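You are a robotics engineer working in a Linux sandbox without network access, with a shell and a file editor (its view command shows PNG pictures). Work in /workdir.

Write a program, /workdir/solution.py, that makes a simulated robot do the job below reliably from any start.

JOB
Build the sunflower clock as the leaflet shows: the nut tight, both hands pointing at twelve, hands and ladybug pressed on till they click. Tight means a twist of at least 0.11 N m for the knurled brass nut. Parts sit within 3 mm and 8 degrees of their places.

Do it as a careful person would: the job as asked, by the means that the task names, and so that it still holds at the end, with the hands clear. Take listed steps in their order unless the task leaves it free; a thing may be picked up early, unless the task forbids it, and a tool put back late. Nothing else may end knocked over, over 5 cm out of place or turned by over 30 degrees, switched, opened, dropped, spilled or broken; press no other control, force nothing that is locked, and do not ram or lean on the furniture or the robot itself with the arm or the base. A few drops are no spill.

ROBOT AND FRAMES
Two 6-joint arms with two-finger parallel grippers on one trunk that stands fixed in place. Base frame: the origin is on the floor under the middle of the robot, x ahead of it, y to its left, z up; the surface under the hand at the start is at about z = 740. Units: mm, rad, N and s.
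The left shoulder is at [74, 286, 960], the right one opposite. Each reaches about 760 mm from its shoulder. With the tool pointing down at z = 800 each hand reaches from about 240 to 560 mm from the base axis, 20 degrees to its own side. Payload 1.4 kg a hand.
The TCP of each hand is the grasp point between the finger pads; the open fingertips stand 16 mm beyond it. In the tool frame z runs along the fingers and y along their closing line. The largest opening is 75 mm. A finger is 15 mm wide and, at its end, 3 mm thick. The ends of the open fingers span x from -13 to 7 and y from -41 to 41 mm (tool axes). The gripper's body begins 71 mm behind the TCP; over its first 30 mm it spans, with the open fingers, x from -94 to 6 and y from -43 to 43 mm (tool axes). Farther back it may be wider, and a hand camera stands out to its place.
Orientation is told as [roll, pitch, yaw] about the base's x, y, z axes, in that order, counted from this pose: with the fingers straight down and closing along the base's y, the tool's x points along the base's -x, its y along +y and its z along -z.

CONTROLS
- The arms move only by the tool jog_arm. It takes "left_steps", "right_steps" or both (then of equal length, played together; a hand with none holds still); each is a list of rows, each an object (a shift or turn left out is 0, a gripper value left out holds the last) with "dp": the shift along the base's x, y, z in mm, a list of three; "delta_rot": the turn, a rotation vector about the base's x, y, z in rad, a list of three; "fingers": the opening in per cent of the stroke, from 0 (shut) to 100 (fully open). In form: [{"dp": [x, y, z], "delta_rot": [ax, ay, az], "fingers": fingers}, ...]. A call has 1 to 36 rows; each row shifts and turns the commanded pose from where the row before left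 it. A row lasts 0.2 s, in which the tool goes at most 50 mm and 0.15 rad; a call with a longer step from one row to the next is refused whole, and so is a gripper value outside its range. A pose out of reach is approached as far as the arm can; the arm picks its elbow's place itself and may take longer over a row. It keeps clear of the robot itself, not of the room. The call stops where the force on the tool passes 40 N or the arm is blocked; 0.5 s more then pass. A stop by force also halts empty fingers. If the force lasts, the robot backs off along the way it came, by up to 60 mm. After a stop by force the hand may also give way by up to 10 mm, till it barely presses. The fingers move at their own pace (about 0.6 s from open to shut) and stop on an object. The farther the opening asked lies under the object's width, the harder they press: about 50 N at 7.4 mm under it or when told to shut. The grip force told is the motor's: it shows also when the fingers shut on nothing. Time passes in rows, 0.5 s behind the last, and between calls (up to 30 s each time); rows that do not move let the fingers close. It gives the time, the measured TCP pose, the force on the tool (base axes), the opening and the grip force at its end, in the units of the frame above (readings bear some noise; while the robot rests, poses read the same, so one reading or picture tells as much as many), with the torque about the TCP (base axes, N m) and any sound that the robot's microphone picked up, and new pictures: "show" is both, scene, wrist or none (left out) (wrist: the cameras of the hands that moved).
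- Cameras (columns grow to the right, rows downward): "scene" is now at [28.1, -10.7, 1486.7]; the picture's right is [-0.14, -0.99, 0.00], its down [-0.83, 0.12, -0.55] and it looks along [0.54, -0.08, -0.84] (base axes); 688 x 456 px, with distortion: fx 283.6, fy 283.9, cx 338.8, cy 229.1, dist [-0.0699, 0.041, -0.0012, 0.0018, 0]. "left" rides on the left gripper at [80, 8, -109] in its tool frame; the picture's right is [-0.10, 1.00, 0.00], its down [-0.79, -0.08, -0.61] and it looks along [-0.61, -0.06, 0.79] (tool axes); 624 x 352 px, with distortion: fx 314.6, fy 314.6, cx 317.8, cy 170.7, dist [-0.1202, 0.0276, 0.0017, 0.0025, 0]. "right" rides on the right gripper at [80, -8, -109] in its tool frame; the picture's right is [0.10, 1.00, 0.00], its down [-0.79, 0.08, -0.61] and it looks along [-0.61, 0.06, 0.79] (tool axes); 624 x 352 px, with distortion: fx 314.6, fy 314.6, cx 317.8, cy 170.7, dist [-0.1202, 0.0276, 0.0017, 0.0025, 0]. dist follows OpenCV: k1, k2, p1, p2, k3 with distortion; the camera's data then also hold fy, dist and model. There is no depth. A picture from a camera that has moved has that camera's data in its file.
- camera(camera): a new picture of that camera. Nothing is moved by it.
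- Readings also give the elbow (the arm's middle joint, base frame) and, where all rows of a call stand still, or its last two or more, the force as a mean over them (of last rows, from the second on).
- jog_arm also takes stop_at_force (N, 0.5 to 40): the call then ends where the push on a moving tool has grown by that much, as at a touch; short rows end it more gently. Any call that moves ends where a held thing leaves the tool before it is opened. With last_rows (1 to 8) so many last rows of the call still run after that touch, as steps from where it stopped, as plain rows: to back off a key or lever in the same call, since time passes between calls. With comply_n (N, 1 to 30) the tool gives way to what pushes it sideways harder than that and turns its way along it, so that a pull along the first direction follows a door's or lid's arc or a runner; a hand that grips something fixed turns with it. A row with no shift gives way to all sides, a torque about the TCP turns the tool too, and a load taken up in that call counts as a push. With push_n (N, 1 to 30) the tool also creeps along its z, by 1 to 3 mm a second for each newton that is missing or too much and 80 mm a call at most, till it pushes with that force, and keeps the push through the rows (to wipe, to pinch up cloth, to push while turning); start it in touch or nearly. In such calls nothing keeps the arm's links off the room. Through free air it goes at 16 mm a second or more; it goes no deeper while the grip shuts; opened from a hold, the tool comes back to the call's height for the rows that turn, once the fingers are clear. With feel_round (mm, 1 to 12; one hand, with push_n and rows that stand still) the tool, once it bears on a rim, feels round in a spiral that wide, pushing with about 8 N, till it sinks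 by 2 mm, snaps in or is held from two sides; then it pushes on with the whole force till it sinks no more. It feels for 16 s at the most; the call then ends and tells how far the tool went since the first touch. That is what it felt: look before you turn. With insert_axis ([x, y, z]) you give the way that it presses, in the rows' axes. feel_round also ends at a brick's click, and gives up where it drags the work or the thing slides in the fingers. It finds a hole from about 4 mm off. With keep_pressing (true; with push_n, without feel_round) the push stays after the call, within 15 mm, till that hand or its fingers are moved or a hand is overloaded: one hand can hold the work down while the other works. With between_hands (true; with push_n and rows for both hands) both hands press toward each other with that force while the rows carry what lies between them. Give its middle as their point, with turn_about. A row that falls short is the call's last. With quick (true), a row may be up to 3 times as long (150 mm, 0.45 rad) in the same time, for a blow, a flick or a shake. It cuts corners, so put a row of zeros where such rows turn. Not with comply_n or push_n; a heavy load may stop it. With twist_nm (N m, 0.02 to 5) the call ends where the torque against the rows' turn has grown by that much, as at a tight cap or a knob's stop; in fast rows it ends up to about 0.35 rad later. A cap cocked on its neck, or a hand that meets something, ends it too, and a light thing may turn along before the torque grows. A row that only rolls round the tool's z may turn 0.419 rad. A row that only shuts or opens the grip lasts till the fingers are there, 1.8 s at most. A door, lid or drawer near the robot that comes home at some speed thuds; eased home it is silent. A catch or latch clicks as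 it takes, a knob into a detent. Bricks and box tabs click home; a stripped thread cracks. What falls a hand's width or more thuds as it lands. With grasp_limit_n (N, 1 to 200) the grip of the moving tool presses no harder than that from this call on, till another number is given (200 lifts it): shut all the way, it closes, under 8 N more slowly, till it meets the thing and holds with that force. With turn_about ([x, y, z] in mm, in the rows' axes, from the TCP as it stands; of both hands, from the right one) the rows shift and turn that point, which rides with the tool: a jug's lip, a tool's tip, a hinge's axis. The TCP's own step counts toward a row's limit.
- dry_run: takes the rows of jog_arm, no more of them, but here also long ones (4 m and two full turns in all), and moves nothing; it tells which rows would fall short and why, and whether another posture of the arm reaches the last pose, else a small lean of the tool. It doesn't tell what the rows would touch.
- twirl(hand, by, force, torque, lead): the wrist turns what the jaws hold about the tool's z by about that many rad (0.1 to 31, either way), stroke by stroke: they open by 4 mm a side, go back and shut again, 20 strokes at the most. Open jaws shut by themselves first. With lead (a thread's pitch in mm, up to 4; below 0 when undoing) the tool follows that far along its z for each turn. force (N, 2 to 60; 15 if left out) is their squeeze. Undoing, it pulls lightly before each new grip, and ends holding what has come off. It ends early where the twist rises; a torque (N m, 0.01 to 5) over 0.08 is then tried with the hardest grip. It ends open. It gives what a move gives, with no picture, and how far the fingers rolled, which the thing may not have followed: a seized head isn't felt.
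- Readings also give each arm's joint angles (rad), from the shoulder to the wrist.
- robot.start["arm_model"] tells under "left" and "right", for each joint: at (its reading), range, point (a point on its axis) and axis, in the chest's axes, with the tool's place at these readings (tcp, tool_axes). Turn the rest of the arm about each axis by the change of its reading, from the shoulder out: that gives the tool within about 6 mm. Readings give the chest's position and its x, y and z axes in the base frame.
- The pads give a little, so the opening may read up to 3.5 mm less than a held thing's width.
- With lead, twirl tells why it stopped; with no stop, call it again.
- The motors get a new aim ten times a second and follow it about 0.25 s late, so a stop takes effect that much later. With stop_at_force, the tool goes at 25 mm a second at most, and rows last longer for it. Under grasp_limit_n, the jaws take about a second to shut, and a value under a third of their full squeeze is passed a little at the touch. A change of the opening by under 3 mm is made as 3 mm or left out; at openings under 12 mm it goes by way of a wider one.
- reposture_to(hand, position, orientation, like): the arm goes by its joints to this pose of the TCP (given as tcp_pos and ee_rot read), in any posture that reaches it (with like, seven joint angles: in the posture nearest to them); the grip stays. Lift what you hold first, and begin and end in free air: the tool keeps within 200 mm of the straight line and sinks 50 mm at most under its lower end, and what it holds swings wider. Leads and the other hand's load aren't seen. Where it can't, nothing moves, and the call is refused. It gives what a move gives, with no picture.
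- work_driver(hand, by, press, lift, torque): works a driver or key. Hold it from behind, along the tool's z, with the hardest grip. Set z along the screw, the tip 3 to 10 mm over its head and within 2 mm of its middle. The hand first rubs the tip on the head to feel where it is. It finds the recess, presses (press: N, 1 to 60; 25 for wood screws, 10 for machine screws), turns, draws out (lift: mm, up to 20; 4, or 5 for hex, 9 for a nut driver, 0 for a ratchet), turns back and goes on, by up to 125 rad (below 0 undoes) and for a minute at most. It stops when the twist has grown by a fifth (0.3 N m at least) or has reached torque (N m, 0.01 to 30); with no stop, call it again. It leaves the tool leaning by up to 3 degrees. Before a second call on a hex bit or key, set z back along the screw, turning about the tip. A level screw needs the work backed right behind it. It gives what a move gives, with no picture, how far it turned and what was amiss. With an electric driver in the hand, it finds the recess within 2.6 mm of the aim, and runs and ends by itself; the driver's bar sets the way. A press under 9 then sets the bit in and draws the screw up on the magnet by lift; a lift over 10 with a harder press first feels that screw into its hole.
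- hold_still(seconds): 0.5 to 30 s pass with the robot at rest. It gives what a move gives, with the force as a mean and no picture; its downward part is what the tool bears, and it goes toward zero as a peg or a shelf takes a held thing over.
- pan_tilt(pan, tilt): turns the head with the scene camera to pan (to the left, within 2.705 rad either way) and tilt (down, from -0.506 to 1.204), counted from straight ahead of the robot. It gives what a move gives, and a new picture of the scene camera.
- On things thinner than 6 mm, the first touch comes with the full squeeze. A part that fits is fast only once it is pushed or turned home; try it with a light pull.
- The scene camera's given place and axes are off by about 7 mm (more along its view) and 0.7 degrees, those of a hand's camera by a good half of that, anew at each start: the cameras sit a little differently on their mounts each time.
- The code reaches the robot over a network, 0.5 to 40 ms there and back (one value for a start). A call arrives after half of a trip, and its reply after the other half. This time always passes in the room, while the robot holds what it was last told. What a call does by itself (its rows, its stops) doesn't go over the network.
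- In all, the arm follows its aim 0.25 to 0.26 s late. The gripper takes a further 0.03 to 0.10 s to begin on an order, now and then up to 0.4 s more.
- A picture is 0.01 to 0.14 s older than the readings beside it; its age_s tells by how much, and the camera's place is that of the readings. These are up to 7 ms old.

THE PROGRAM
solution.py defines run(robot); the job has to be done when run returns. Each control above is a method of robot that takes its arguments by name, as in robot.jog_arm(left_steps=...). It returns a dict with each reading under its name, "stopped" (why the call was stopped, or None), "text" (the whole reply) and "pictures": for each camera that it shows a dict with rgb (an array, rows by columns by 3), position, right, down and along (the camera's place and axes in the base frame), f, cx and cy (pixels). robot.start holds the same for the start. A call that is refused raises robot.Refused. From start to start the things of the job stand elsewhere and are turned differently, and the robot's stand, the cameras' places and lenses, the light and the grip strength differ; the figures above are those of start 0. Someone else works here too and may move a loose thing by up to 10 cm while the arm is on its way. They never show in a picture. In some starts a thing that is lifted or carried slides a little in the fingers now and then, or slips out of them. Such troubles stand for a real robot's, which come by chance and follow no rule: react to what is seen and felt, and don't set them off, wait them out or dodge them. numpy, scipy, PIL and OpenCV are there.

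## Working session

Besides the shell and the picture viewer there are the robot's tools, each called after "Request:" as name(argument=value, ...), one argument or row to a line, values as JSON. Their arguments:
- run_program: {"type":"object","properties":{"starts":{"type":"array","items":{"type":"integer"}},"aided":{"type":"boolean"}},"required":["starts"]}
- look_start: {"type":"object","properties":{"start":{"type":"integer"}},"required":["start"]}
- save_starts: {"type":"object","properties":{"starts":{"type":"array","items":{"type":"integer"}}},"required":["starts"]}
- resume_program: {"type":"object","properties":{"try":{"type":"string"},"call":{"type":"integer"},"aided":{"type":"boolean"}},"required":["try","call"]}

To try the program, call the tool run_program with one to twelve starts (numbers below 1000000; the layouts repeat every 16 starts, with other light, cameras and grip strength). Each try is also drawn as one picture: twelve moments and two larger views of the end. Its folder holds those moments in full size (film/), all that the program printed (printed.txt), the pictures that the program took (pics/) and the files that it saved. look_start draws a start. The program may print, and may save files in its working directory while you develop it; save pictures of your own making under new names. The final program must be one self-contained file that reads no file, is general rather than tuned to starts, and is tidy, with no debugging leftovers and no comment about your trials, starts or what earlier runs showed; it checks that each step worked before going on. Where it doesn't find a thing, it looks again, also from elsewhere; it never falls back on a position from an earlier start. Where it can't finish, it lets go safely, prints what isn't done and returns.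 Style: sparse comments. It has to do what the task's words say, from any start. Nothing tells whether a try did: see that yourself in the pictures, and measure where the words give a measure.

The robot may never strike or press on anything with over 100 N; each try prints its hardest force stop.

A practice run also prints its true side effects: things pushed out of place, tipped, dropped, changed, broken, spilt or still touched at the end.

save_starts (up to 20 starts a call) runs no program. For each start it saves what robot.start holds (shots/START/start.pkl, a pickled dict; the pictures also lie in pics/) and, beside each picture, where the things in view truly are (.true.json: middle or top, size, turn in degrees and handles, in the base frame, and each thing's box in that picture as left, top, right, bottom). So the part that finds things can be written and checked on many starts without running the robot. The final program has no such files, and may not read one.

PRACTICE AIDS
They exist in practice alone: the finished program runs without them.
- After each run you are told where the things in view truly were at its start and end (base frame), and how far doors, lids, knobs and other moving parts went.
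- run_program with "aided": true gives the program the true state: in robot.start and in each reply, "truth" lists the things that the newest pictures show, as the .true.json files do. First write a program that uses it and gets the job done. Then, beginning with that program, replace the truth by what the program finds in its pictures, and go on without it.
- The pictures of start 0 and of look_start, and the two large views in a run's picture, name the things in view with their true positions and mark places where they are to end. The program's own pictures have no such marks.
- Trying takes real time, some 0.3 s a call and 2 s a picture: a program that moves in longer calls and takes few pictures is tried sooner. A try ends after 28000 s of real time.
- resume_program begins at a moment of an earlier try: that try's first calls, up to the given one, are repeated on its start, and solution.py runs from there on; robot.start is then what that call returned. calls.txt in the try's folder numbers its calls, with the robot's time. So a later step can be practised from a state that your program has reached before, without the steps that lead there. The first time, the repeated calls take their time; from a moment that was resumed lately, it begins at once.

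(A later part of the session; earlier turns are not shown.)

```bash
cd /workdir && cat src/35_find.py src/40_kin.py src/45_arm.py
```

```text
# ---------------------------------------------------------------- finding things

def overhead(view, z, box, mm):
    """The pixels of a grid on the plane z (rows along y), and which of them show it."""
    x, y = np.meshgrid(np.arange(box[0], box[1], mm), np.arange(box[2], box[3], mm))
    X = apply(inv(view.T), np.stack([x, y, np.full(x.shape, float(z))], -1))
    uv = view.pixels(X)
    known = view.within(uv) & (np.hypot(X[..., 0], X[..., 1]) < 1.7 * X[..., 2])
    if view.hand:
        known &= sample(view.masked, uv) == 0
    return uv, known


def stencil(parts, mm, yaw):
    """Weights for each colour that a group shows from above, and for a band around it; its origin is in the middle."""
    blocks = [(c, apply(T, b)) for s, T in parts for c, b in zip(s.colours, s.blocks)]
    blocks += [("hole", apply(T, rim) + UP * 0.1) for s, T in parts for rim in s.rims]
    skirt = 0.35 * min(parts[0][0].top, 22) + mm
    n = math.ceil((max(np.linalg.norm(b[:, :2], axis=1).max() for _, b in blocks) + skirt + 8) / mm)
    names = sorted({c for c, _ in blocks})
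    fine = np.zeros((6 * n + 3,) * 2, np.uint8)
    for c, b in sorted(blocks, key=lambda block: block[1][:, 2].max()):
        points = ((turned(b[:, :2], yaw) / mm + n) * 3 + 1).round().astype(np.int32)
        cv2.fillConvexPoly(fine, cv2.convexHull(points), names.index(c) + 1)
    away = cv2.distanceTransform((fine == 0).astype(np.uint8), cv2.DIST_L2, 3) * mm / 3

    def coarse(mask):
        return cv2.resize(mask.astype(np.float32), (2 * n + 1,) * 2, interpolation=cv2.INTER_AREA)

    masks = {c: coarse(fine == k + 1) for k, c in enumerate(names) if c != "hole"}
    masks = {c: m for c, m in masks.items() if m.sum() > 0.03 * (fine > 0).sum() / 9}
    area, band_ = sum(m.sum() for m in masks.values()), coarse((away > skirt) & (away < skirt + 7))
    return {c: m / area for c, m in masks.items()}, band_ / band_.sum()


def spot(view, parts, z, box, most=1, bare=True, least=0.55):
    """Rough poses of a group that lies at the height z within box, with bare table around it or not."""
    main = parts[0][0]
    size = max(norm(T[:2, 3]) + s.radius for s, T in parts)
    mm = 4.0 if size > 70 else 2.5 if size > 30 else 1.5
    wide = np.array(box) + np.array([-1, 1, -1, 1]) * (size + 20)
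    uv, known = overhead(view, z + 1.2 * main.middle[2], wide, mm)

    @functools.lru_cache(maxsize=None)
    def layer(colour):
        return np.where(known, sample(view.colour({"white": "bright"}.get(colour, colour)), uv), np.float32(0.4))

    rest = layer("table") if bare else 1 - layer(main.colours[0])
    count = 1 if main in (SHAPES["dial"], SHAPES["nut"]) else 72 if size > 150 else 24 if size > 30 else 12
    best, which = np.zeros_like(rest), np.zeros_like(rest)
    for yaw in np.arange(count) * 2 * math.pi / count:
        inside, outside = stencil(parts, mm, yaw)
        score = sum(cv2.filter2D(layer(c), -1, m) for c, m in inside.items()) * cv2.filter2D(rest, -1, outside)
        which[score > best] = yaw
        best = np.maximum(best, score)
    found = []
    while len(found) < most and best.max() > least:
        row, col = np.unravel_index(best.argmax(), best.shape)
        T = flat(wide[0] + col * mm, wide[2] + row * mm, z, which[row, col])
        cv2.circle(best, (int(col), int(row)), int(0.4 * main.radius / mm), 0, -1)
        apart = all(norm(apply(T, main.middle) - apply(U, main.middle)) > 0.55 * main.radius for U in found)
        if apart and box[0] <= T[0, 3] <= box[1] and box[2] <= T[1, 3] <= box[3]:
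            found.append(T)
    return found


def around(T, reach):
    return T[0, 3] - reach, T[0, 3] + reach, T[1, 3] - reach, T[1, 3] + reach


@functools.lru_cache(maxsize=None)
def numerals():
    image = np.zeros((640, 640), np.uint8)
    for hour in range(1, 13):
        (w, h), _ = cv2.getTextSize(str(hour), cv2.FONT_HERSHEY_SIMPLEX, 2.3, 10)
        x, y = 320 + 252 * math.sin(hour * math.pi / 6), 320 - 252 * math.cos(hour * math.pi / 6)
        cv2.putText(image, str(hour), (round(x - w / 2), round(y + h / 2 - 3)), cv2.FONT_HERSHEY_SIMPLEX, 2.3, 255, 10)
    return cv2.GaussianBlur(image.astype(np.float32), (0, 0), 3)


def dial_heading(view, T):
    """The dial's pose with x toward its twelve, and how far that reading leads the next best."""
    a, r = np.meshgrid(np.arange(360) * math.pi / 180, np.arange(52.0, 75.0))
    P = np.stack([r * np.cos(a), r * np.sin(a), np.full(a.shape, 5.0)], -1)
    uv = view.project(apply(T, P))
    known = view.within(uv) & ((sample(view.masked, uv) == 0) if view.hand else True)
    if known.mean() < 0.3:
        return T, 0.0
    seen = sample(view.rgb[..., 2], uv)
    seen = (seen - seen[known].mean()) * known
    model = sample(numerals(), 319.5 - 4 * P[..., 1::-1])
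    model -= model.mean()
    rolled = [np.roll(model, k, 1) * known for k in range(360)]
    match = np.array([(m * seen).sum() / (norm(m) * norm(seen) + 1e-9) for m in rolled])
    k = int(match.argmax())
    match = np.roll(match, -k)
    k += 0.5 * (match[-1] - match[1]) / min(match[-1] - 2 * match[0] + match[1], -1e-9)
    return T @ flat(0, 0, 0, math.radians(k)), match[0] - match[15:-15].max()


def find_leaflet(view):
    """The leaflet as a wedge that leans back from its foot, or None."""
    box, mm = (450, 1300, -800, 800), 4.0
    uv, known = overhead(view, TABLE, box, mm)
    bright = known & (sample(view.colour("bright"), uv) > 0.5)
    bright = cv2.morphologyEx(bright.astype(np.uint8), cv2.MORPH_CLOSE, np.ones((5, 5), np.uint8))
    for contour in sorted(cv2.findContours(bright, cv2.RETR_EXTERNAL, cv2.CHAIN_APPROX_NONE)[0], key=len)[:-4:-1]:
        hull = cv2.approxPolyDP(cv2.convexHull(contour), 3, True)[:, 0] * mm + box[::2]
        for a, b in zip(hull, np.roll(hull, -1, 0)):
            mid, along = (a + b) / 2, a - b
            if 330 < along[1] < 520 and abs(along[0]) < 0.5 * along[1] and mid[0] < 900 and abs(mid[1]) < 500:
                return flat(*mid, TABLE, math.atan2(-along[0], along[1]))
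    return None


def find_left_edge(view):
    """The y at which the grey table gives way to the wall behind it, or None."""
    box, mm = (320, 860, 340, 780), 4.0
    uv, known = overhead(view, TABLE, box, mm)
    s, v = sample(view.s, uv), sample(view.v, uv)
    known &= (v > 0.55) & (s < 0.6)
    steps = np.where(known[6:] & known[:-6], s[6:] - s[:-6], np.nan)
    rise = np.array([np.nanmedian(row) if np.isfinite(row).sum() > 20 else 0.0 for row in steps])
    rows = np.flatnonzero(rise > 0.6 * rise.max())
    return box[2] + mm * (rows[0] + 5.5) if rise.max() > 0.08 else None


# ---------------------------------------------------------------- the arms

JOINTS = [0, 1, 3, 4, 5, 6]
STIFFNESS = np.array([80.0, 80.0, 80.0, 10.0, 10.0, 10.0])


def about(axis, a):
    c, s = math.cos(a), math.sin(a)
    return np.array([[[1, 0, 0], [0, c, -s], [0, s, c]], [[c, 0, s], [0, 1, 0], [-s, 0, c]],
                     [[c, -s, 0], [s, c, 0], [0, 0, 1]]][axis])


class Chain:
    """Kinematics in closed form: a turret, three parallel pitch joints, a yaw joint and a roll joint."""

    def __init__(self, model, chest):
        # The left arm counts its turret, yaw and roll the other way round.
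        sign, middle = np.array([1, 0, 0, 0, 1, 1]) * (model["axis"][0][2] - 1) + 1, np.eye(6)[4] * math.pi / 2
        q, *stops = (np.c_[model["at"], model["range"]][JOINTS].T - middle) * sign + middle
        self.low, self.high = np.sort(stops, axis=0)
        P, roll = np.array(model["point"])[JOINTS] + chest, unit(np.array(model["axis"][-1]))
        self.base = P[0] * [1, 1, 0]
        wrist = P[5] + roll * (roll @ (P[4] - P[5]))
        plane = (np.vstack([P[1:4], wrist]) - self.base) @ about(2, q[0])
        spots = plane[:, 2] + 1j * plane[:, 0]
        self.shoulder = spots[0]
        self.links = np.diff(spots) * np.exp(-1j * np.cumsum(q[1:4]))
        self.tool = np.eye(4)
        axes = Rotation.from_matrix(np.array(model["tool_axes"]).T).as_matrix()
        self.tool = inv(self.fk(q)) @ pose(np.array(model["tcp"]) + chest, axes)
        self.flange = inv(self.tool)

    def fk(self, q):
        w = self.shoulder + self.links @ np.exp(1j * np.cumsum(q[1:4]))
        turret = about(2, q[0])
        R = turret @ about(1, q[1] + q[2] + q[3]) @ about(0, q[4] - math.pi / 2) @ about(2, q[5])
        return pose(self.base + turret @ [w.imag, 0, w.real], R) @ self.tool

    def ik(self, T):
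        """The joints for T; beyond reach, those of the stretched arm."""
        W = T @ self.flange
        x, y, z = W[:3, 3] - self.base
        turret = math.atan2(y, x)
        R = about(2, -turret) @ W[:3, :3]
        pitch = math.atan2(R[0, 2], R[2, 2]) % (2 * math.pi)
        upper, fore, hand = self.links
        d = z + 1j * math.hypot(x, y) - self.shoulder - hand * cmath.exp(1j * pitch)
        cosine = (abs(d) ** 2 - abs(upper) ** 2 - abs(fore) ** 2) / (2 * abs(upper) * abs(fore))
        elbow = math.acos(min(1.0, max(-1.0, cosine))) - cmath.phase(fore / upper)
        lift = cmath.phase(d / (upper + fore * cmath.exp(1j * elbow)))
        yaw = math.pi / 2 - math.asin(min(1.0, max(-1.0, R[1, 2])))
        return np.array([turret, lift, elbow, pitch - lift - elbow, yaw, math.atan2(R[1, 0], R[1, 1])])

    def flex(self, q, force):
        """How far the motors' aim must lead for the tool to push with this force."""
        p = self.fk(q)[:3, 3]
        return np.array([(self.fk(q + d)[:3, 3] - p) @ force for d in np.eye(6) * 1e-3]) / STIFFNESS

    def slack(self, q):
        """How far q is from the joints' stops and from the stretched arm."""
        return min((q - self.low).min(), (self.high - q).min(), (q[2] - 0.45) / 3)


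LEVER = np.array([420.0, 420.0, 300.0, 240.0, 170.0, 60.0])
WRIST = np.array([0, 0, 0, 1, 1, 1])


class Trouble(Exception):
    """A step went wrong and has to be begun anew."""


def tool_pose(reply, side):
    return pose(reply[side + "_tcp_pos"], Rotation.from_euler("xyz", reply[side + "_ee_rot"]).as_matrix() @ DOWN)


def stance(p, yaw, pitch=0.0):
    return pose(p, about(2, yaw) @ about(1, pitch) @ DOWN)


class Arm:
    """Poses are true ones; q is what the motors read, and aim is the pose that they are taken to be heading for."""

    def __init__(self, robot, side):
        self.robot, self.side = robot, side
        self.chain = Chain(robot.start["arm_model"][side], np.array(robot.start["chest position"]))
        self.aim, self.doubt = tool_pose(robot.start, side), 0.5
        self.offset, self.wear = np.zeros(6), np.ones(6)
        self.play, self.lag, self.pushing, self.heard = 0.003, 0.0, 0.0, ""
        self.parked, self.calibrated, self.wall = False, False, 500.0
        self.q = self.chain.ik(tool_pose(robot.start, side))
        self.take(robot.start)
        self.mount = self.find_mount(robot.start["pictures"][side])

    def find_mount(self, pic):
        view = View(pic)
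        given = inv(view.T) @ tool_pose(self.reply, self.side)
        hand = [(gripper(self.side, round(self.width, 1)), HERE)]
        found = fit(view, hand, given, [6, 4, 6, 0.005, 0.005, 0.005], reaches=(30, 25, 15, 10, 8, 5, 3, 2))
        return inv(found.T if found.good(0.4, 60) else given)

    def take(self, reply):
        q = self.chain.ik(tool_pose(reply, self.side))
        self.lag = float(np.clip(self.lag + (q[0] - self.q[0]) / self.play, -1, 1))
        self.reply, self.q, self.width = reply, q, reply[self.side + "_width"]
        self.heard += str(reply.get("heard", ""))

    @property
    def joints(self):
        return self.q + self.offset - np.eye(6)[0] * self.play * self.lag

    @property
    def T(self):
        return self.chain.fk(self.joints)

    def friction(self, q):
        """By how much each joint trails its aim; the shoulder does so the more, the farther the arm reaches."""
        reach = norm((self.chain.fk(q)[:3, 3] - self.chain.base)[:2])
        return np.array([4.5, 0.031 * reach, 6.0, 3.5, 4.0, 3.5]) * 1e-3 * self.wear

    def bearing(self, p):
        return math.atan2(p[1] - self.chain.base[1], p[0] - self.chain.base[0])

    def points(self, opening):
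        return gripper_points(self.side, float(min(75, math.ceil(opening))))

    def slack(self, T, opening=40):
        """How freely the arm takes the pose T; below zero it can't, or meets the wall or the plate that it stands on."""
        q = self.chain.ik(T) - self.offset
        slack = self.chain.slack(q)
        if slack > 0 and T[0, 3] < 345:
            P = np.vstack([apply(U, self.points(opening)) for U in (T, self.chain.fk(q))])
            if ((P[:, 0] < 168) & (P[:, 2] < 854) & (np.abs(P[:, 1]) < 490)).any():
                return -1.0
        if slack > 0 and T[1, 3] > self.wall - 330:
            wrist = apply(T, [[-45, 0, -140], [-45, 0, -250]])
            if max(apply(T, self.points(opening))[:, 1].max() + 25, wrist[:, 1].max() + 75) > self.wall:
                return -1.0
        return slack

    def view(self):
        view = View(self.reply["pictures"][self.side], self.T @ self.mount)
        view.hand = [(gripper(self.side, round(self.width, 1)), inv(self.mount))]
        return view

    def jog(self, rows, show=False, **options):
        self.parked = False
        try:
            self.take(self.robot.jog_arm(**{self.side + "_steps": rows}, show="wrist" if show else "none", **options))
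        except self.robot.Refused as refusal:
            raise Trouble("a move was refused: %s" % refusal) from None
        why = self.reply["stopped"] or next((key for key in self.reply if "out of reach" in key), None)
        if why:
            self.aim, self.doubt, self.pushing = self.chain.fk(self.q), 1.0, 0.0
        return why

    def grip(self, opening, show=False):
        self.jog([{"fingers": min(100.0, opening / 0.75)}] + [{}] * show, show)

    def follow(self, path, opening=None, show=False, free=True, push=0.0, **options):
        """Runs through true joint angles, a row each, leading every joint by its friction and the push down.

        Gives why it was stopped; in free air a stop is trouble."""
        q0, steps = self.q, np.diff(np.vstack([self.joints, path]), axis=0)
        rows, way, lag, pushes = [], np.zeros(6), self.lag, np.broadcast_to(push, len(path))
        total, aim = np.abs(steps.sum(0)) * LEVER, self.aim
        for k, goal in enumerate(path):
            ahead = steps[k:k + 3].sum(0)
            way = np.where((np.abs(ahead) * LEVER > 0.3) | ((way == 0) & (total > 0.15)), np.sign(ahead), way)
            lag = way[0] or lag
            wanted = goal - self.offset + np.eye(6)[0] * self.play * lag
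            lead = way * self.friction(goal) + (self.chain.flex(goal, -UP * pushes[k]) if pushes[k] else 0)
            T = self.chain.fk(np.clip(wanted + lead, self.chain.low, self.chain.high))
            n = math.ceil(max(norm(T[:3, 3] - aim[:3, 3]) / (49 if free else 10), norm(rotvec(T[:3, :3] @ aim[:3, :3].T)) / 0.148, 1))
            for left in range(n, 0, -1):
                dp = ((T[:3, 3] - aim[:3, 3]) / left).round(1)
                turn = (rotvec(T[:3, :3] @ aim[:3, :3].T) / left).round(4)
                aim = pose(aim[:3, 3] + dp, rot(turn) @ aim[:3, :3])
                rows.append({"dp": dp.tolist(), "delta_rot": turn.tolist()})
        if opening is not None:
            rows[0]["fingers"] = min(100.0, opening / 0.75)
        rows += [{}] * show
        for k in range(0, len(rows), 36):
            why = self.jog(rows[k:k + 36], show and k + 36 >= len(rows), **options)
            if why and free:
                raise Trouble("the %s arm was stopped: %s" % (self.side, why))
            if why:
                return why
        self.aim, self.pushing = aim, pushes[-1]
        if free:
            lead, friction = self.chain.ik(aim) - self.q, self.friction(self.q)
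            moved = (self.q - q0) * way > 0.003
            error = lead - np.where(moved, way * friction, np.clip(lead, -friction, friction))
            self.aim = self.chain.fk(self.q + lead - error * self.doubt)
            if self.doubt < 1:
                self.wear = np.clip(self.wear + 0.1 * np.clip(error * way / friction, -0.7, 0.7), 0.5, 1.8)
            self.doubt = 1.0 if self.doubt == 1 and not moved[:4].all() else 0.5
        return None

    def straight(self, A, B, step=25.0):
        shift, turn = B[:3, 3] - A[:3, 3], rotvec(B[:3, :3] @ A[:3, :3].T)
        n = math.ceil(max(norm(shift) / step, norm(turn) / 0.1, 250 * abs(self.chain.ik(B) - self.chain.ik(A))[2] / step))
        return [self.chain.ik(pose(A[:3, 3] + shift * s, rot(turn * s) @ A[:3, :3])) for s in np.arange(1, n + 1) / max(n, 1)]

    def arc(self, A, B):
        """From A to B by way of the joints, without sinking under the straight line or swinging out to the wall."""
        a, b = self.chain.ik(A), self.chain.ik(B)
        n = math.ceil(max(np.abs(b - a).max() / 0.135, abs(b[0] - a[0] - b[5] + a[5]) / 0.135,
                          (np.abs(b - a) * LEVER)[[0, 2]].max() / 42, norm(B[:3, 3] - A[:3, 3]) / 42, 1))
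        path = []
        for s in np.arange(1, n + 1) / n:
            q = a + (b - a) * s
            P = self.chain.fk(q)
            P[2, 3] = A[2, 3] + (B[2, 3] - A[2, 3]) * s
            P[1, 3] = min(P[1, 3], max(A[1, 3], B[1, 3], self.wall - 200))
            level = self.chain.ik(P)
            path.append(level if self.chain.slack(level - self.offset) > 0 else q)
        return path

    def glide(self, path, **options):
        """Follows a path and eases into its end."""
        path = [self.joints] + path
        return self.follow(path[1:-1] + [0.3 * path[max(-2, -len(path))] + 0.7 * path[-1], path[-1]], **options)

    def line(self, T, step=25.0, **options):
        return self.glide(self.straight(self.T, T, step), **options)

    def trimmed(self, H, goal):
        """Joints that bring what is held at H to the goal's place and heading, with the turret and elbow at rest."""
        def miss(q):
            E = inv(goal) @ self.chain.fk(q) @ H
            return np.r_[E[:3, 3], heading(E)]

        q, moves = self.joints, np.eye(6)[[1, 3, 4, 5]]
        for _ in range(3):
            J = np.array([miss(q + 1e-4 * d) - miss(q) for d in moves]).T / 1e-4
            q = q - np.linalg.solve(J, miss(q)) @ moves
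        return q

    def aim_at(self, H, goal, within):
        """Sets the wrist so that the shoulder alone will lower what is held at H to the goal; gives that last turn."""
        for _ in range(5):
            error = self.trimmed(H, goal) - self.joints
            reach = np.abs(error * WRIST * LEVER)
            if reach.max() < within:
                break
            self.follow([self.joints + error * (reach > within / 2)])
        return max(0.0, (self.trimmed(H, goal) - self.joints)[1])

    def bear(self, T, force, rows=4, **options):
        """Stays at the pose T, in touch, and changes the push down."""
        pushes = np.r_[np.linspace(self.pushing, force, rows + 1)[1:], force]
        return self.follow([self.chain.ik(T)] * len(pushes), free=False, push=pushes, **options)
```

```bash
cd /workdir && cat src/50_bench.py
```

```text
# ---------------------------------------------------------------- what lies where

BENCH = (190, 800, -740, 700)
TURNS = {"movement": ANY[::3], "orange petal": ENDS, "yellow petal": ENDS, "leaf": ENDS, "rack": ENDS}


class Thing:
    def __init__(self, kind, T, racked=False):
        self.kind, self.T, self.racked = kind, T, racked

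    @property
    def shape(self):
        return SHAPES[self.kind]

    @property
    def middle(self):
        return apply(self.T, self.shape.middle)

    @property
    def perched(self):
        """Whether it lies on or against something; the dial's stand counts as table."""
        return self.T[2, 3] > TABLE + 5 + DIAL_STAND * (self.kind == "dial") or lean(self.T) > 0.1

    def floors(self):
        return (TABLE + DIAL_STAND, TABLE) if self.kind == "dial" else (TABLE,)


def stand_off(T, distance=75.0):
    return T @ pose((-0.15 * distance, 0, -distance))


class Bench:
    """The table as far as it is known, and the moves that serve to know it."""

    def __init__(self, robot):
        self.robot = robot
        self.arms = [Arm(robot, "right"), Arm(robot, "left")]
        self.clock = self.rack = self.held = self.H = self.lost = None
        self.working, self.threaded = self.arms[0], False
        self.built = [(SHAPES["back"], HERE)]
        self.open = {kind: list(seats) for kind, seats in SEATS.items()}
        self.loose, self.doubted, self.fixtures, self.ground = [], [], {}, None
        self.skew = np.zeros(3)

    def obstacles(self, without=None):
        things = [(s, self.clock @ T) for s, T in self.built] if self.clock is not None else []
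        things += [(SHAPES["rack"], self.rack)] if self.rack is not None else []
        return things + list(self.fixtures.items()) + [(t.shape, t.T) for t in self.loose if t is not without]

    def travel(self, arm, T, opening=None, show=False):
        """To the pose T, as low as clears everything."""
        for other in self.arms:
            if other is not arm:
                self.park(other)
        self.working = arm
        self.cross(arm, T, opening, show)

    def cross(self, arm, T, opening=None, show=False):
        points = arm.points(max(arm.width, opening or 0))
        if self.held and arm is self.working:
            points = np.vstack([points, apply(self.H, self.held.shape.points[::3])])
        A, things = arm.T, self.obstacles(self.held)

        def clear(q):
            U = arm.chain.fk(q)
            P = apply(U, points)
            return P[:, 2].min() > TABLE + 18 and arm.slack(U, arm.width) > -1 and gap(P, things) > 11

        for z in np.r_[np.arange(min(A[2, 3], T[2, 3]), 900, 10), 900]:
            a, b = raised(A, max(0, z - A[2, 3])), raised(T, max(0, z - T[2, 3]))
            over = [arm.chain.ik(a)] + arm.arc(a, b)
            if all(clear(p + (q - p) * s) for p, q in zip(over, over[1:]) for s in (0, 0.33, 0.67)):
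                break
        rise = arm.straight(A, a, 30)
        if rise and opening is not None:
            arm.follow(rise)
            rise = []
        arm.glide(rise + over[1:] + arm.straight(b, T, 30), opening=opening, show=show)

    def park(self, arm):
        if not arm.parked:
            turn = -1.25 if arm.side == "right" else math.asin(min(0.85, (arm.wall - 150 - arm.chain.base[1]) / 240))
            self.cross(arm, stance(arm.chain.base + [240 * math.cos(turn), 240 * math.sin(turn), 960], min(turn, 0.3)))
            arm.parked = True

    def on_rack(self):
        return [(SHAPES["rack"], HERE)] + [(t.shape, ON_RACK[t.kind]) for t in self.loose if t.racked]

    def set_rack(self, T):
        self.rack = T
        for thing in self.loose:
            if thing.racked:
                thing.T = T @ ON_RACK[thing.kind]

    def is_built(self, kind, T):
        middle = apply(inv(self.clock) @ T, SHAPES[kind].middle)
        return any(s is SHAPES[kind] and norm((apply(U, s.middle) - middle)[:2]) < 25 for s, U in self.built)

    def missing(self, kind):
        at_hand = [t.kind for t in self.loose + [self.held] if t] + ["nut"] * self.threaded
        return max(0, len(self.open[kind]) - at_hand.count(kind))

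    def is_new(self, thing):
        others = [t for t in self.loose if t.kind == thing.kind or not (t.perched or thing.perched)]
        return not self.is_built(thing.kind, thing.T) and all(norm(t.middle - thing.middle) > 20 for t in others)

    def survey(self):
        """Finds the clock and the loose parts from above, with the arms out of the way."""
        for arm in self.arms:
            self.park(arm)
        if self.ground is None:
            self.loose = [Thing(kind, HERE, True) for kind in ON_RACK]
            edge = find_left_edge(View(self.robot.pan_tilt(pan=0.45, tilt=1.05)["pictures"]["scene"]))
            log("edge", edge)  #D
            if edge is not None:
                left = self.arms[1]
                left.wall, left.parked = edge + 55, False
                self.park(left)
        self.loose = [t for t in self.loose if t.kind in ON_RACK or t.perched]
        clock = rack = None
        for pan, tilt in ((0, 1.05), (-0.45, 1.05), (0.45, 1.05), (0, 0.85)):
            view = View(self.robot.pan_tilt(pan=pan, tilt=tilt)["pictures"]["scene"])
            view.T[:3, 3] += self.skew
            for T in spot(view, self.built, TABLE, BENCH, least=0.45):
                if self.clock is not None and norm((self.clock - T)[:2, 3]) < 15:
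                    view.T[:2, 3] += (self.clock - T)[:2, 3]
                    T = self.clock if abs(heading(inv(T) @ self.clock)) < 0.1 else levelled(T, TABLE)
                self.clock = clock = T if clock is None else clock
            if clock is None:
                continue
            for T in spot(view, self.on_rack(), TABLE, BENCH, least=0.6) if rack is None else ():
                rack = T
                self.set_rack(T)
            if LEAFLET not in self.fixtures and (foot := find_leaflet(view)) is not None:
                self.fixtures[LEAFLET] = foot
            for kind in filter(self.missing, SEATS):
                z = TABLE + DIAL_STAND * (kind == "dial")
                for T in spot(view, [(SHAPES[kind], HERE)], z, BENCH, len(self.open[kind]) + 2, least=0.6):
                    thing = Thing(kind, T)
                    doubts = sum(t.kind == kind and norm(t.middle - thing.middle) < 20 for t in self.doubted)
                    free = gap(apply(raised(T, 6), thing.shape.points), self.obstacles()[:1]) > 0
                    if self.missing(kind) and self.is_new(thing) and free and doubts < 2:
                        self.loose.append(thing)
            if self.rack is not None and not any(map(self.missing, SEATS)):
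                break
        if clock is None or self.rack is None:
            raise Trouble("the %s is not to be seen" % ("clock's back" if clock is None else "rack"))
        if self.ground is None:
            self.ground = np.vstack([apply(T, s.corners)[:, :2] for s, T in self.obstacles() if s is not LEAFLET])
            self.arms[1].wall = max(self.arms[1].wall, self.ground[:, 1].max() + 125)
            self.fixtures.update({STAND: levelled(t.T, TABLE) for t in self.loose if t.kind == "dial"})
        log("survey", [(k, self.missing(k)) for k in SEATS if self.missing(k)], [(t.kind[:3], t.T[:2, 3].round()) for t in self.loose])  #D

    def eyeing(self, arm, target, yaw, pitch, distance):
        """The tool's pose that has target in the clear part of its picture."""
        T = stance((0, 0, 0), arm.bearing(target) + yaw, pitch)
        T[:3, 3] = target - T[:3, :3] @ (np.array([-0.49, 0, 0.87]) * distance + arm.mount[:3, 3])
        return T

    def vantage(self, arm, site, yaws):
        """A pose that looks at the site as steeply as the arm can, from the first of these sides that serves; or None."""
        poses = (self.eyeing(arm, site, yaw, pitch, distance)
                 for pitch, distance in ((0.25, 240), (0, 260), (-0.3, 280), (-0.6, 340), (-0.85, 420)) for yaw in yaws)
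        return next((T for T in poses if arm.slack(T, 75) > 0.02 and T[2, 3] > 835), None)

    def calibrate(self, arm):
        """Learns how far each joint is off its reading, from several views of the clock."""
        first = not any(a.calibrated for a in self.arms)
        start, seen = self.clock, []
        sigma = np.r_[[0.03] * 6, (10, 10, 0.1) if first else (2, 2, 0.01)]

        def misfit(x):
            clock = inv(levelled(start, TABLE) @ flat(x[6], x[7], 0, x[8]))
            each = [untwist(clock @ arm.chain.fk(q + x[:6]) @ T) / [1.5, 1.5, 0.8, 0.004, 0.004, 0.004] for q, T in seen]
            return np.r_[np.concatenate(each), x / sigma]

        grid = list(itertools.product((0, 0.45, -0.45, 0.7, -0.7, 0.9, -0.9), (0.1, -0.2, -0.4, -0.55, -0.7), range(255, 450, 45)))
        for wish in ((0.9 * SIDE[arm.side], -0.2, 255), (0, -0.55, 255), (0, 0.1, 255), (-0.9 * SIDE[arm.side], -0.2, 255)):
            grid.sort(key=lambda view: norm(np.subtract(view, wish) / [1, 0.8, 250]))
            poses = ((view, self.eyeing(arm, levelled(self.clock, TABLE)[:3, 3], *view)) for view in grid)
            chosen, T = next(((view, T) for view, T in poses if arm.slack(T, 75) > 0.02 and T[2, 3] > 835), (None, None))
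            if T is None:
                break
            grid = [view for view in grid if view[:2] != chosen[:2]]
            self.travel(arm, T, show=True)
            view = arm.view()
            found = self.clock_in(view, [20, 20, 20, 0.1, 0.1, 0.1], (30, 20, 14, 10, 8, 5, 3, 2, 2))
            if found is not None:
                seen.append((arm.joints - arm.offset, arm.mount @ inv(view.T) @ found))
                x = least_squares(misfit, np.zeros(9), x_scale=sigma).x
                log(" cal", untwist(inv(self.clock) @ found) * DEG, x * 1e3)  #D
                arm.offset, self.clock = x[:6], levelled(start, TABLE) @ flat(x[6], x[7], 0, x[8])
        if len(seen) < 2:
            raise Trouble("the %s hand's camera doesn't find the clock" % arm.side)
        arm.calibrated = True
        shift = (self.clock - start)[:3, 3] * [1, 1, 0]
        if first and norm(shift) < 30:
            self.skew = shift
            for T in [t.T for t in self.loose] + list(self.fixtures.values()) + [self.rack]:
                T[:3, 3] += shift

    def clock_in(self, view, sigma, reaches, others=()):
        found = refine(view, self.built, self.clock, sigma, others, reaches)
        if not found.good(0.5, 40):
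            for T in spot(view, self.built, TABLE, around(self.clock, 130), least=0.4):
                again = refine(view, self.built, T, np.maximum(sigma, [8, 8, 3, 0, 0, 0.1]), others, (20, 14, 8, 5, 3, 2, 2))
                found = max(found, again, key=lambda f: f.share)
        log("   clock %.2f %d" % (found.share, found.count), untwist(inv(self.clock) @ found.T) * DEG)  #D
        if self.held and self.held.kind == "dial" and not found.good(0.3, 30) and found.total < 70:
            return self.clock
        return found.T if found.good(0.3, 30) else None

    def pin_down(self, view, thing, T, turns=(0,), reaches=(10, 7, 5, 3, 2, 2), sigma=None, pivot=HERE, shape=None):
        """The best fit of a thing near the pose T; sigma is the doubt about a pivot on the thing."""
        mid, others = pose(thing.shape.middle), [(s, U) for s, U in self.obstacles(thing) if norm((U - T)[:2, 3]) < 220]
        if sigma is None:
            firm = thing.kind in SNAPS or thing.kind == "nut"
            sigma = [4, 4, 3, 0.1, 0.1, 0.15] if lean(T) > 0.06 else [6, 6, 0.3 if firm else 2, 0.01, 0.01, 0.2]
        parts = [(shape or thing.shape, inv(pivot))]
        fits = [refine(view, parts, T @ mid @ flat(0, 0, 0, a) @ inv(mid) @ pivot, sigma, others, reaches) for a in turns]
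        found = max(fits, key=lambda f: f.share + 0.03 * (f is fits[0]))
        found.T = found.T @ inv(pivot)
        if thing.kind == "dial":
            found.T, lead = dial_heading(view, found.T)
            found.share *= lead > 0.04
            log("   dial lead %.2f" % lead)  #D
        log("   %s %s %d" % (thing.kind, " ".join("%.2f" % f.share for f in fits), found.count), untwist(inv(T) @ found.T) * DEG)  #D
        return found

    def rescan_rack(self, view):
        mid = pose(SHAPES["rack"].middle)
        for T in spot(view, self.on_rack(), TABLE, around(self.rack, 130), least=0.4):
            fits = [refine(view, self.on_rack(), T @ mid @ flat(0, 0, 0, a) @ inv(mid), [6, 6, 2, 0.01, 0.01, 0.2],
                           reaches=(14, 10, 7, 5, 3, 2, 2)) for a in ENDS]
            found = max(fits, key=lambda f: f.share)
            log("   rack %.2f %.2f z %.1f" % (fits[0].share, fits[1].share, found.T[2, 3]), untwist(inv(self.rack) @ found.T) * DEG)  #D
            if found.good(0.4, 60):
                self.set_rack(found.T)

    def rescan(self, view, target):
        """Brings the target and the things near it up to date."""
        if target.racked:
            self.rescan_rack(view)
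        box, guesses = around(pose(target.middle), 115), [target.T]
        for kind in SEATS:
            mine = [t for t in self.loose if t.kind == kind and not t.perched and norm(t.middle - target.middle) < 200]
            for z in mine[0].floors() if mine and (kind != "dial" or target in mine) else ():
                poses = [T for T in spot(view, [(SHAPES[kind], HERE)], z, box, len(mine) + 1) if not self.is_built(kind, T)]
                cost = np.array([[norm(apply(T, t.shape.middle) - t.middle) for T in poses] for t in mine])
                for i, j in zip(*linear_sum_assignment(np.sqrt(cost))):
                    if mine[i] is target and cost[i, j] < 150:
                        guesses.append(poses[j])
                    elif cost[i, j] < 25:
                        found = self.pin_down(view, mine[i], poses[j], TURNS.get(kind, (0,)))
                        mine[i].T = found.T if found.good(0.45, 12) else mine[i].T
        turns, seen = TURNS.get(target.kind, (0,)), Fit(None)
        for T in guesses + [None]:
            if seen.share < 0.8 and (T is not None or seen.count):
                found = self.pin_down(view, target, seen.T if T is None else T, turns)
                seen = found if found.good(seen.share + 0.02, 12) else seen
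        if not seen.good(0.45, 12):
            self.lose(target, "the %s isn't where it was")
        target.T = seen.T

    def lose(self, thing, why):
        self.loose = [t for t in self.loose if t is not thing]
        self.doubted.append(thing)
        self.lost = thing.middle
        raise Trouble(why % thing.kind)
```

```bash
cd /workdir && cat src/60_plan.py
```

```text
# ---------------------------------------------------------------- choosing a way

PITCHES = (0.0, -0.2, -0.35, -0.5, -0.63, -0.75, -0.85, -0.92, -0.98, 0.25)
DETOUR = 0.6
ELBOW_ROOM = Shape([("", rod(180, 0, 1))], step=100)


@functools.lru_cache(maxsize=None)
def hold(kind, pitch, yaw):
    """The tool's pose in the frame of the part that it takes."""
    x, z, _ = HOLDS[kind][yaw]
    R = stance((0, 0, 0), yaw, pitch)[:3, :3]
    anchor = 4 if pitch < 0 else -2 if pitch > 0 else 0
    z += 3 * abs(math.sin(pitch)) + max(0.0, 40 * (-pitch - 0.92)) * (z < 5)
    return pose(np.array([x, 0, z]) - R @ [anchor, 0, TIP], R)


def foremost(scores):
    """The better ways of each arm."""
    ranked = [sorted((w for w in scores if w[0].side == side), key=scores.get, reverse=True) for side in SIDE]
    return [way for ways in ranked for n, way in enumerate(ways[:24]) if n < 4 or scores[way] > scores[ways[0]] - 0.35]


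def beyond(P, points):
    """How far points of the plane lie outside the hull of others."""
    walls = ConvexHull(points[:, :2]).equations
    return (P[..., :2] @ walls[:, :2].T + walls[:, 2]).max(-1)


def apart(P, things):
    return np.min([np.full(P.shape[:-1], 99.0)] + [beyond(P, apply(T, b)) for s, T in things for b in s.blocks], axis=0)


def covered(shape, T, things):
    """Whether a part can't be lifted without one of the things."""
    P = apply(T, shape.points[::3])
    return gap(np.vstack([P + UP * h for h in (14, 22)]), things) < -0.5


def between(A, B, n):
    """Level poses from A to B, A left out."""
    turn = wrap(heading(B) - heading(A))
    return [flat(*(A + (B - A) * s)[:3, 3], heading(A) + turn * s) for s in np.arange(1, n + 1) / n]


class Planner(Bench):
    """A way is (arm, pitch, yaw): the tool's lean about its closing line, and its heading on the part."""

    def rate(self, kind, T, way, things, lift=50):
        """How well a way serves for the part at the pose T; None if it doesn't."""
        arm, pitch, yaw = way
        U, width = T @ hold(kind, pitch, yaw), HOLDS[kind][yaw][2]
        slack = arm.slack(U, width + 16)
        if slack > 0.012:
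            slack = min(slack, arm.slack(raised(U, lift)), arm.slack(stand_off(U), width + 16))
        if slack <= 0.012:
            return None
        points = arm.points(width + 8)
        if apply(U, points[-18:])[:, 2].min() < TABLE + 2.5:
            return None
        room = min(gap(apply(V, points), things) for V in (U, stand_off(U, 20)))
        if room < 0.5:
            return None
        awkward = 0.1 * abs(math.sin(yaw)) * (kind in SNAPS) + 0.1 * (width > 60)
        return 2.5 * min(slack - 0.08, 0) + 0.04 * min(room - 5, 0) - 0.5 * pitch ** 2 - 0.1 * abs(pitch) - awkward

    def ways(self, kind):
        return list(itertools.product(self.arms, PITCHES, HOLDS[kind]))

    def takes(self, thing, T, ways=None):
        things = [(s, U) for s, U in self.obstacles(thing) if norm((U - T)[:2, 3]) < s.radius + 200]
        if covered(thing.shape, T, things):
            return {}
        rated = ((way, self.rate(thing.kind, T, way, things)) for way in ways or self.ways(thing.kind))
        return {way: score for way, score in rated if score is not None}

    def puts(self, kind, seat, clock, things):
        if kind == "nut":
            spans = {(arm, pitch): np.ptp(self.stroke(arm, pitch, clock)) for arm in self.arms for pitch in PITCHES}
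            return {way: 0.15 * min(spans[way[:2]] - 2.5, 0) - 2 * way[1] ** 2 for way in self.ways(kind) if spans[way[:2]] > 0.5}
        lift = LEDGES[kind][0] - seat[2, 3] + 25
        rated = ((way, self.rate(kind, clock @ seat, way, things, lift)) for way in self.ways(kind))
        hiding = 4.0 if kind == "dial" else 1.5
        return {way: score - hiding * way[1] ** 2 - max(0, way[1]) for way, score in rated if score is not None}

    def stroke(self, arm, pitch, clock):
        """The widest span of headings through which the arm can turn the nut."""
        seat, G = levelled(clock, TABLE) @ SEATS["nut"][0], hold("nut", pitch, 0)
        yaws = arm.bearing(seat[:3, 3]) + np.arange(-2.2, 2.21, 0.1)
        free = [all(arm.slack(flat(*seat[:3, 3], a) @ raised(G, h)) > 0.035 for h in (0, 35)) for a in yaws]
        spans = [[a for a, _ in group] for ok, group in itertools.groupby(zip(yaws, free), lambda pair: pair[1]) if ok]
        widest = max(spans, key=len, default=[0])
        return widest[0], widest[-1]

    def finished(self, clock):
        return [(s, clock @ T) for s, T in self.built + [(SHAPES[k], T) for k in BRINKS for T in self.open[k]]]

    def places(self, thing, shunned=()):
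        """Points of the table that have room for the thing's middle, the nearest to the clock first."""
        x, y = np.meshgrid(np.arange(250, 620, 20.0), np.arange(-560, 500, 20.0))
        P, size = np.c_[x.ravel(), y.ravel()], thing.shape.bound
        taken = self.obstacles(thing) + self.finished(self.clock) + list(shunned)
        room = np.minimum(apart(P, taken) - 8, -beyond(P, self.ground))
        order = np.argsort(np.hypot(*(P - [380, self.clock[1, 3]]).T) - 4 * np.minimum(room, size + 22))
        return [P[k] for k in order if room[k] > size + 4]

    def relay(self, thing, takes, puts, shunned=()):
        """The score of a way and a pose on the table to bring the thing to, from where one of the puts can take it."""
        options, ideal = [], 1.3 * max(takes.values()) + max(puts.values())
        for n, place in enumerate(self.places(thing, shunned)[:150]):
            if len({k for *_, k in options}) > 5 and max(options, key=lambda option: option[0])[0] > ideal - 0.01 * n:
                break
            for yaw in ANY:
                T = flat(*place, TABLE, yaw) @ pose(-thing.shape.middle * [1, 1, 0])
                there = self.takes(thing, T, foremost(takes))
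                onward = self.takes(thing, T, foremost(puts)) if there else None
                if onward:
                    way = max(there, key=lambda w: there[w] + takes[w])
                    score = 0.3 * there[way] + takes[way] + max(onward[w] + puts[w] for w in onward) - 0.002 * n
                    options.append((score, way, T, n))
        return max(options, key=lambda option: option[0], default=(-9, None, None, 0))[:3]

    def plan(self, kind):
        """The next move for this kind: the thing, a seat, a way to take it, and a pose on the table if it goes by one."""
        things, seats = [t for t in self.loose if t.kind == kind], self.open[kind]
        if not things:
            raise Trouble("no %s is to be seen" % kind)
        takes = [self.takes(t, t.T) for t in things]
        puts = [self.puts(kind, s, self.clock, self.obstacles()) for s in seats]
        direct = [[max(((a[w] + b[w], w) for w in a if w in b), key=lambda pair: pair[0], default=(-9, None))
                   for b in puts] for a in takes]
        relayed = np.add.outer(*([max(a.values(), default=-3) for a in rated] for rated in (takes, puts))) - DETOUR
        worth = np.maximum(relayed, [[score for score, _ in row] for row in direct])

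        def urge(pair):
            i, j = pair
            way = direct[i][j][1] if worth[i, j] > relayed[i, j] else max(takes[i], key=takes[i].get, default=None)
            return worth[i, j] + (way is not None and 0.6 * (not way[0].parked))

        i, j = max(zip(*linear_sum_assignment(-worth)), key=urge)
        score, way = direct[i][j]
        if takes[i] and puts[j] and score < relayed[i, j]:
            other, carry, T = self.relay(things[i], takes[i], puts[j])
            if other - DETOUR > score:
                return things[i], seats[j], carry, T
        return things[i], seats[j], way, None

    def strain(self, clock):
        """How far beyond easy reach the open seats would lie."""
        total = 0.0
        for kind, seats in self.open.items():
            arms = self.arms
            if kind in ON_RACK:
                arms = [min(arms, key=lambda arm: norm(self.rack[:3, 3] - arm.chain.base))]
            for seat in seats:
                p = apply(clock @ seat, SHAPES[kind].middle * (kind not in ON_RACK))
                reach = min(norm((p - arm.chain.base)[:2]) for arm in arms)
                total += (max(0, reach - (440 if kind in ON_RACK else 490), 3 * (265 - p[0])) / 50) ** 2
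        return total

    def shut_out(self, thing, by):
        """The ways to take a thing that there would be without these obstacles."""
        rest = [(s, T) for s, T in self.obstacles(thing) if not any(s is other and np.array_equal(T, U) for other, U in by)]
        return [way for way in self.ways(thing.kind) if self.rate(thing.kind, thing.T, way, rest) is not None]

    def frees(self, thing, ways, things):
        free = any(self.rate(thing.kind, thing.T, way, things) is not None for way in ways)
        return free and not covered(thing.shape, thing.T, things)

    def aside(self, things, shunned):
        """One of these loose things, a way to take it and a pose to bring it to, clear of the shunned; or None."""
        for thing in things:
            if takes := self.takes(thing, thing.T):
                _, way, T = self.relay(thing, takes, takes, shunned)
                if way:
                    return thing, way, T
        return None

    def clearing(self, blocked):
        """The move aside of a loose thing that is in the way to the blocked one; or None."""
        near = [t for t in self.loose if t is not blocked and not t.racked and norm(t.middle - blocked.middle) < 200]
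        hindering = [[t for t in near if not self.frees(blocked, [way], [(t.shape, t.T)])]
                     for way in self.shut_out(blocked, [(t.shape, t.T) for t in near])]
        return self.aside(min(hindering, key=len, default=[]), [(ELBOW_ROOM, pose(blocked.middle))])

    def better_place(self, blocked=None):
        """A way to take the clock by its movement, a pose to slide it to and the loose things in its path; or None.

        There its open seats are nearer, or it is out of the way to the blocked thing."""
        ways = self.shut_out(blocked, self.obstacles()[:len(self.built)]) if blocked else None
        clock, seat = levelled(self.clock, TABLE), SEATS["movement"][0]
        mine = [(s, T) for s, T in self.built if s is not SHAPES["movement"]]
        others = self.obstacles()[len(self.built):]
        light = [t for t in self.loose if t.kind != "dial" and not t.racked and self.takes(t, t.T)]
        fixed = [(s, T) for s, T in others if not any(T is t.T for t in light)]
        now, then = (np.vstack([apply(T, s.points[s.points[:, 2] < 0.1][::3]) for s, T in parts])
                     for parts in (mine, self.finished(HERE)))
        goals = [flat(*(clock[:3, 3] + [x, y, 0]), heading(clock) + a)
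                 for x in range(-140, 1, 20) for y in range(-120, 121, 20) for a in (0, 0.4, -0.4, 0.9, -0.9, 1.5, -1.5)]
        costs = [self.strain(T) + norm((T - clock)[:2, 3]) / 100 + abs(wrap(heading(T) - heading(clock))) for T in goals]
        here = self.puts("movement", seat, clock, [(s, clock @ T) for s, T in mine] + others)
        most, best = self.strain(clock) + 8 if ways else 0.7 * self.strain(clock) - 0.5, None
        for k in np.argsort(costs):
            if costs[k] >= most or beyond(apply(goals[k], now), self.ground).max() > 3:
                continue
            if ways and not self.frees(blocked, ways, [(s, goals[k] @ T) for s, T in self.built]):
                continue
            path = between(clock, goals[k], 6)
            swept = np.vstack([apply(T, now) for T in path] + [apply(goals[k], then)])
            hit = [t for t in light if apart(swept, [(t.shape, t.T)]).min() < 10]
            if costs[k] + 1.5 * len(hit) < most and apart(swept, fixed).min() > min(10, apart(apply(clock, now), fixed).min()):
                for way in sorted(here, key=here.get, reverse=True):
                    if all(self.rate("movement", T @ seat, way, others) is not None for T in path[1::2]):
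                        most, best = costs[k] + 1.5 * len(hit), (way, goals[k], hit)
                        break
        return best
```

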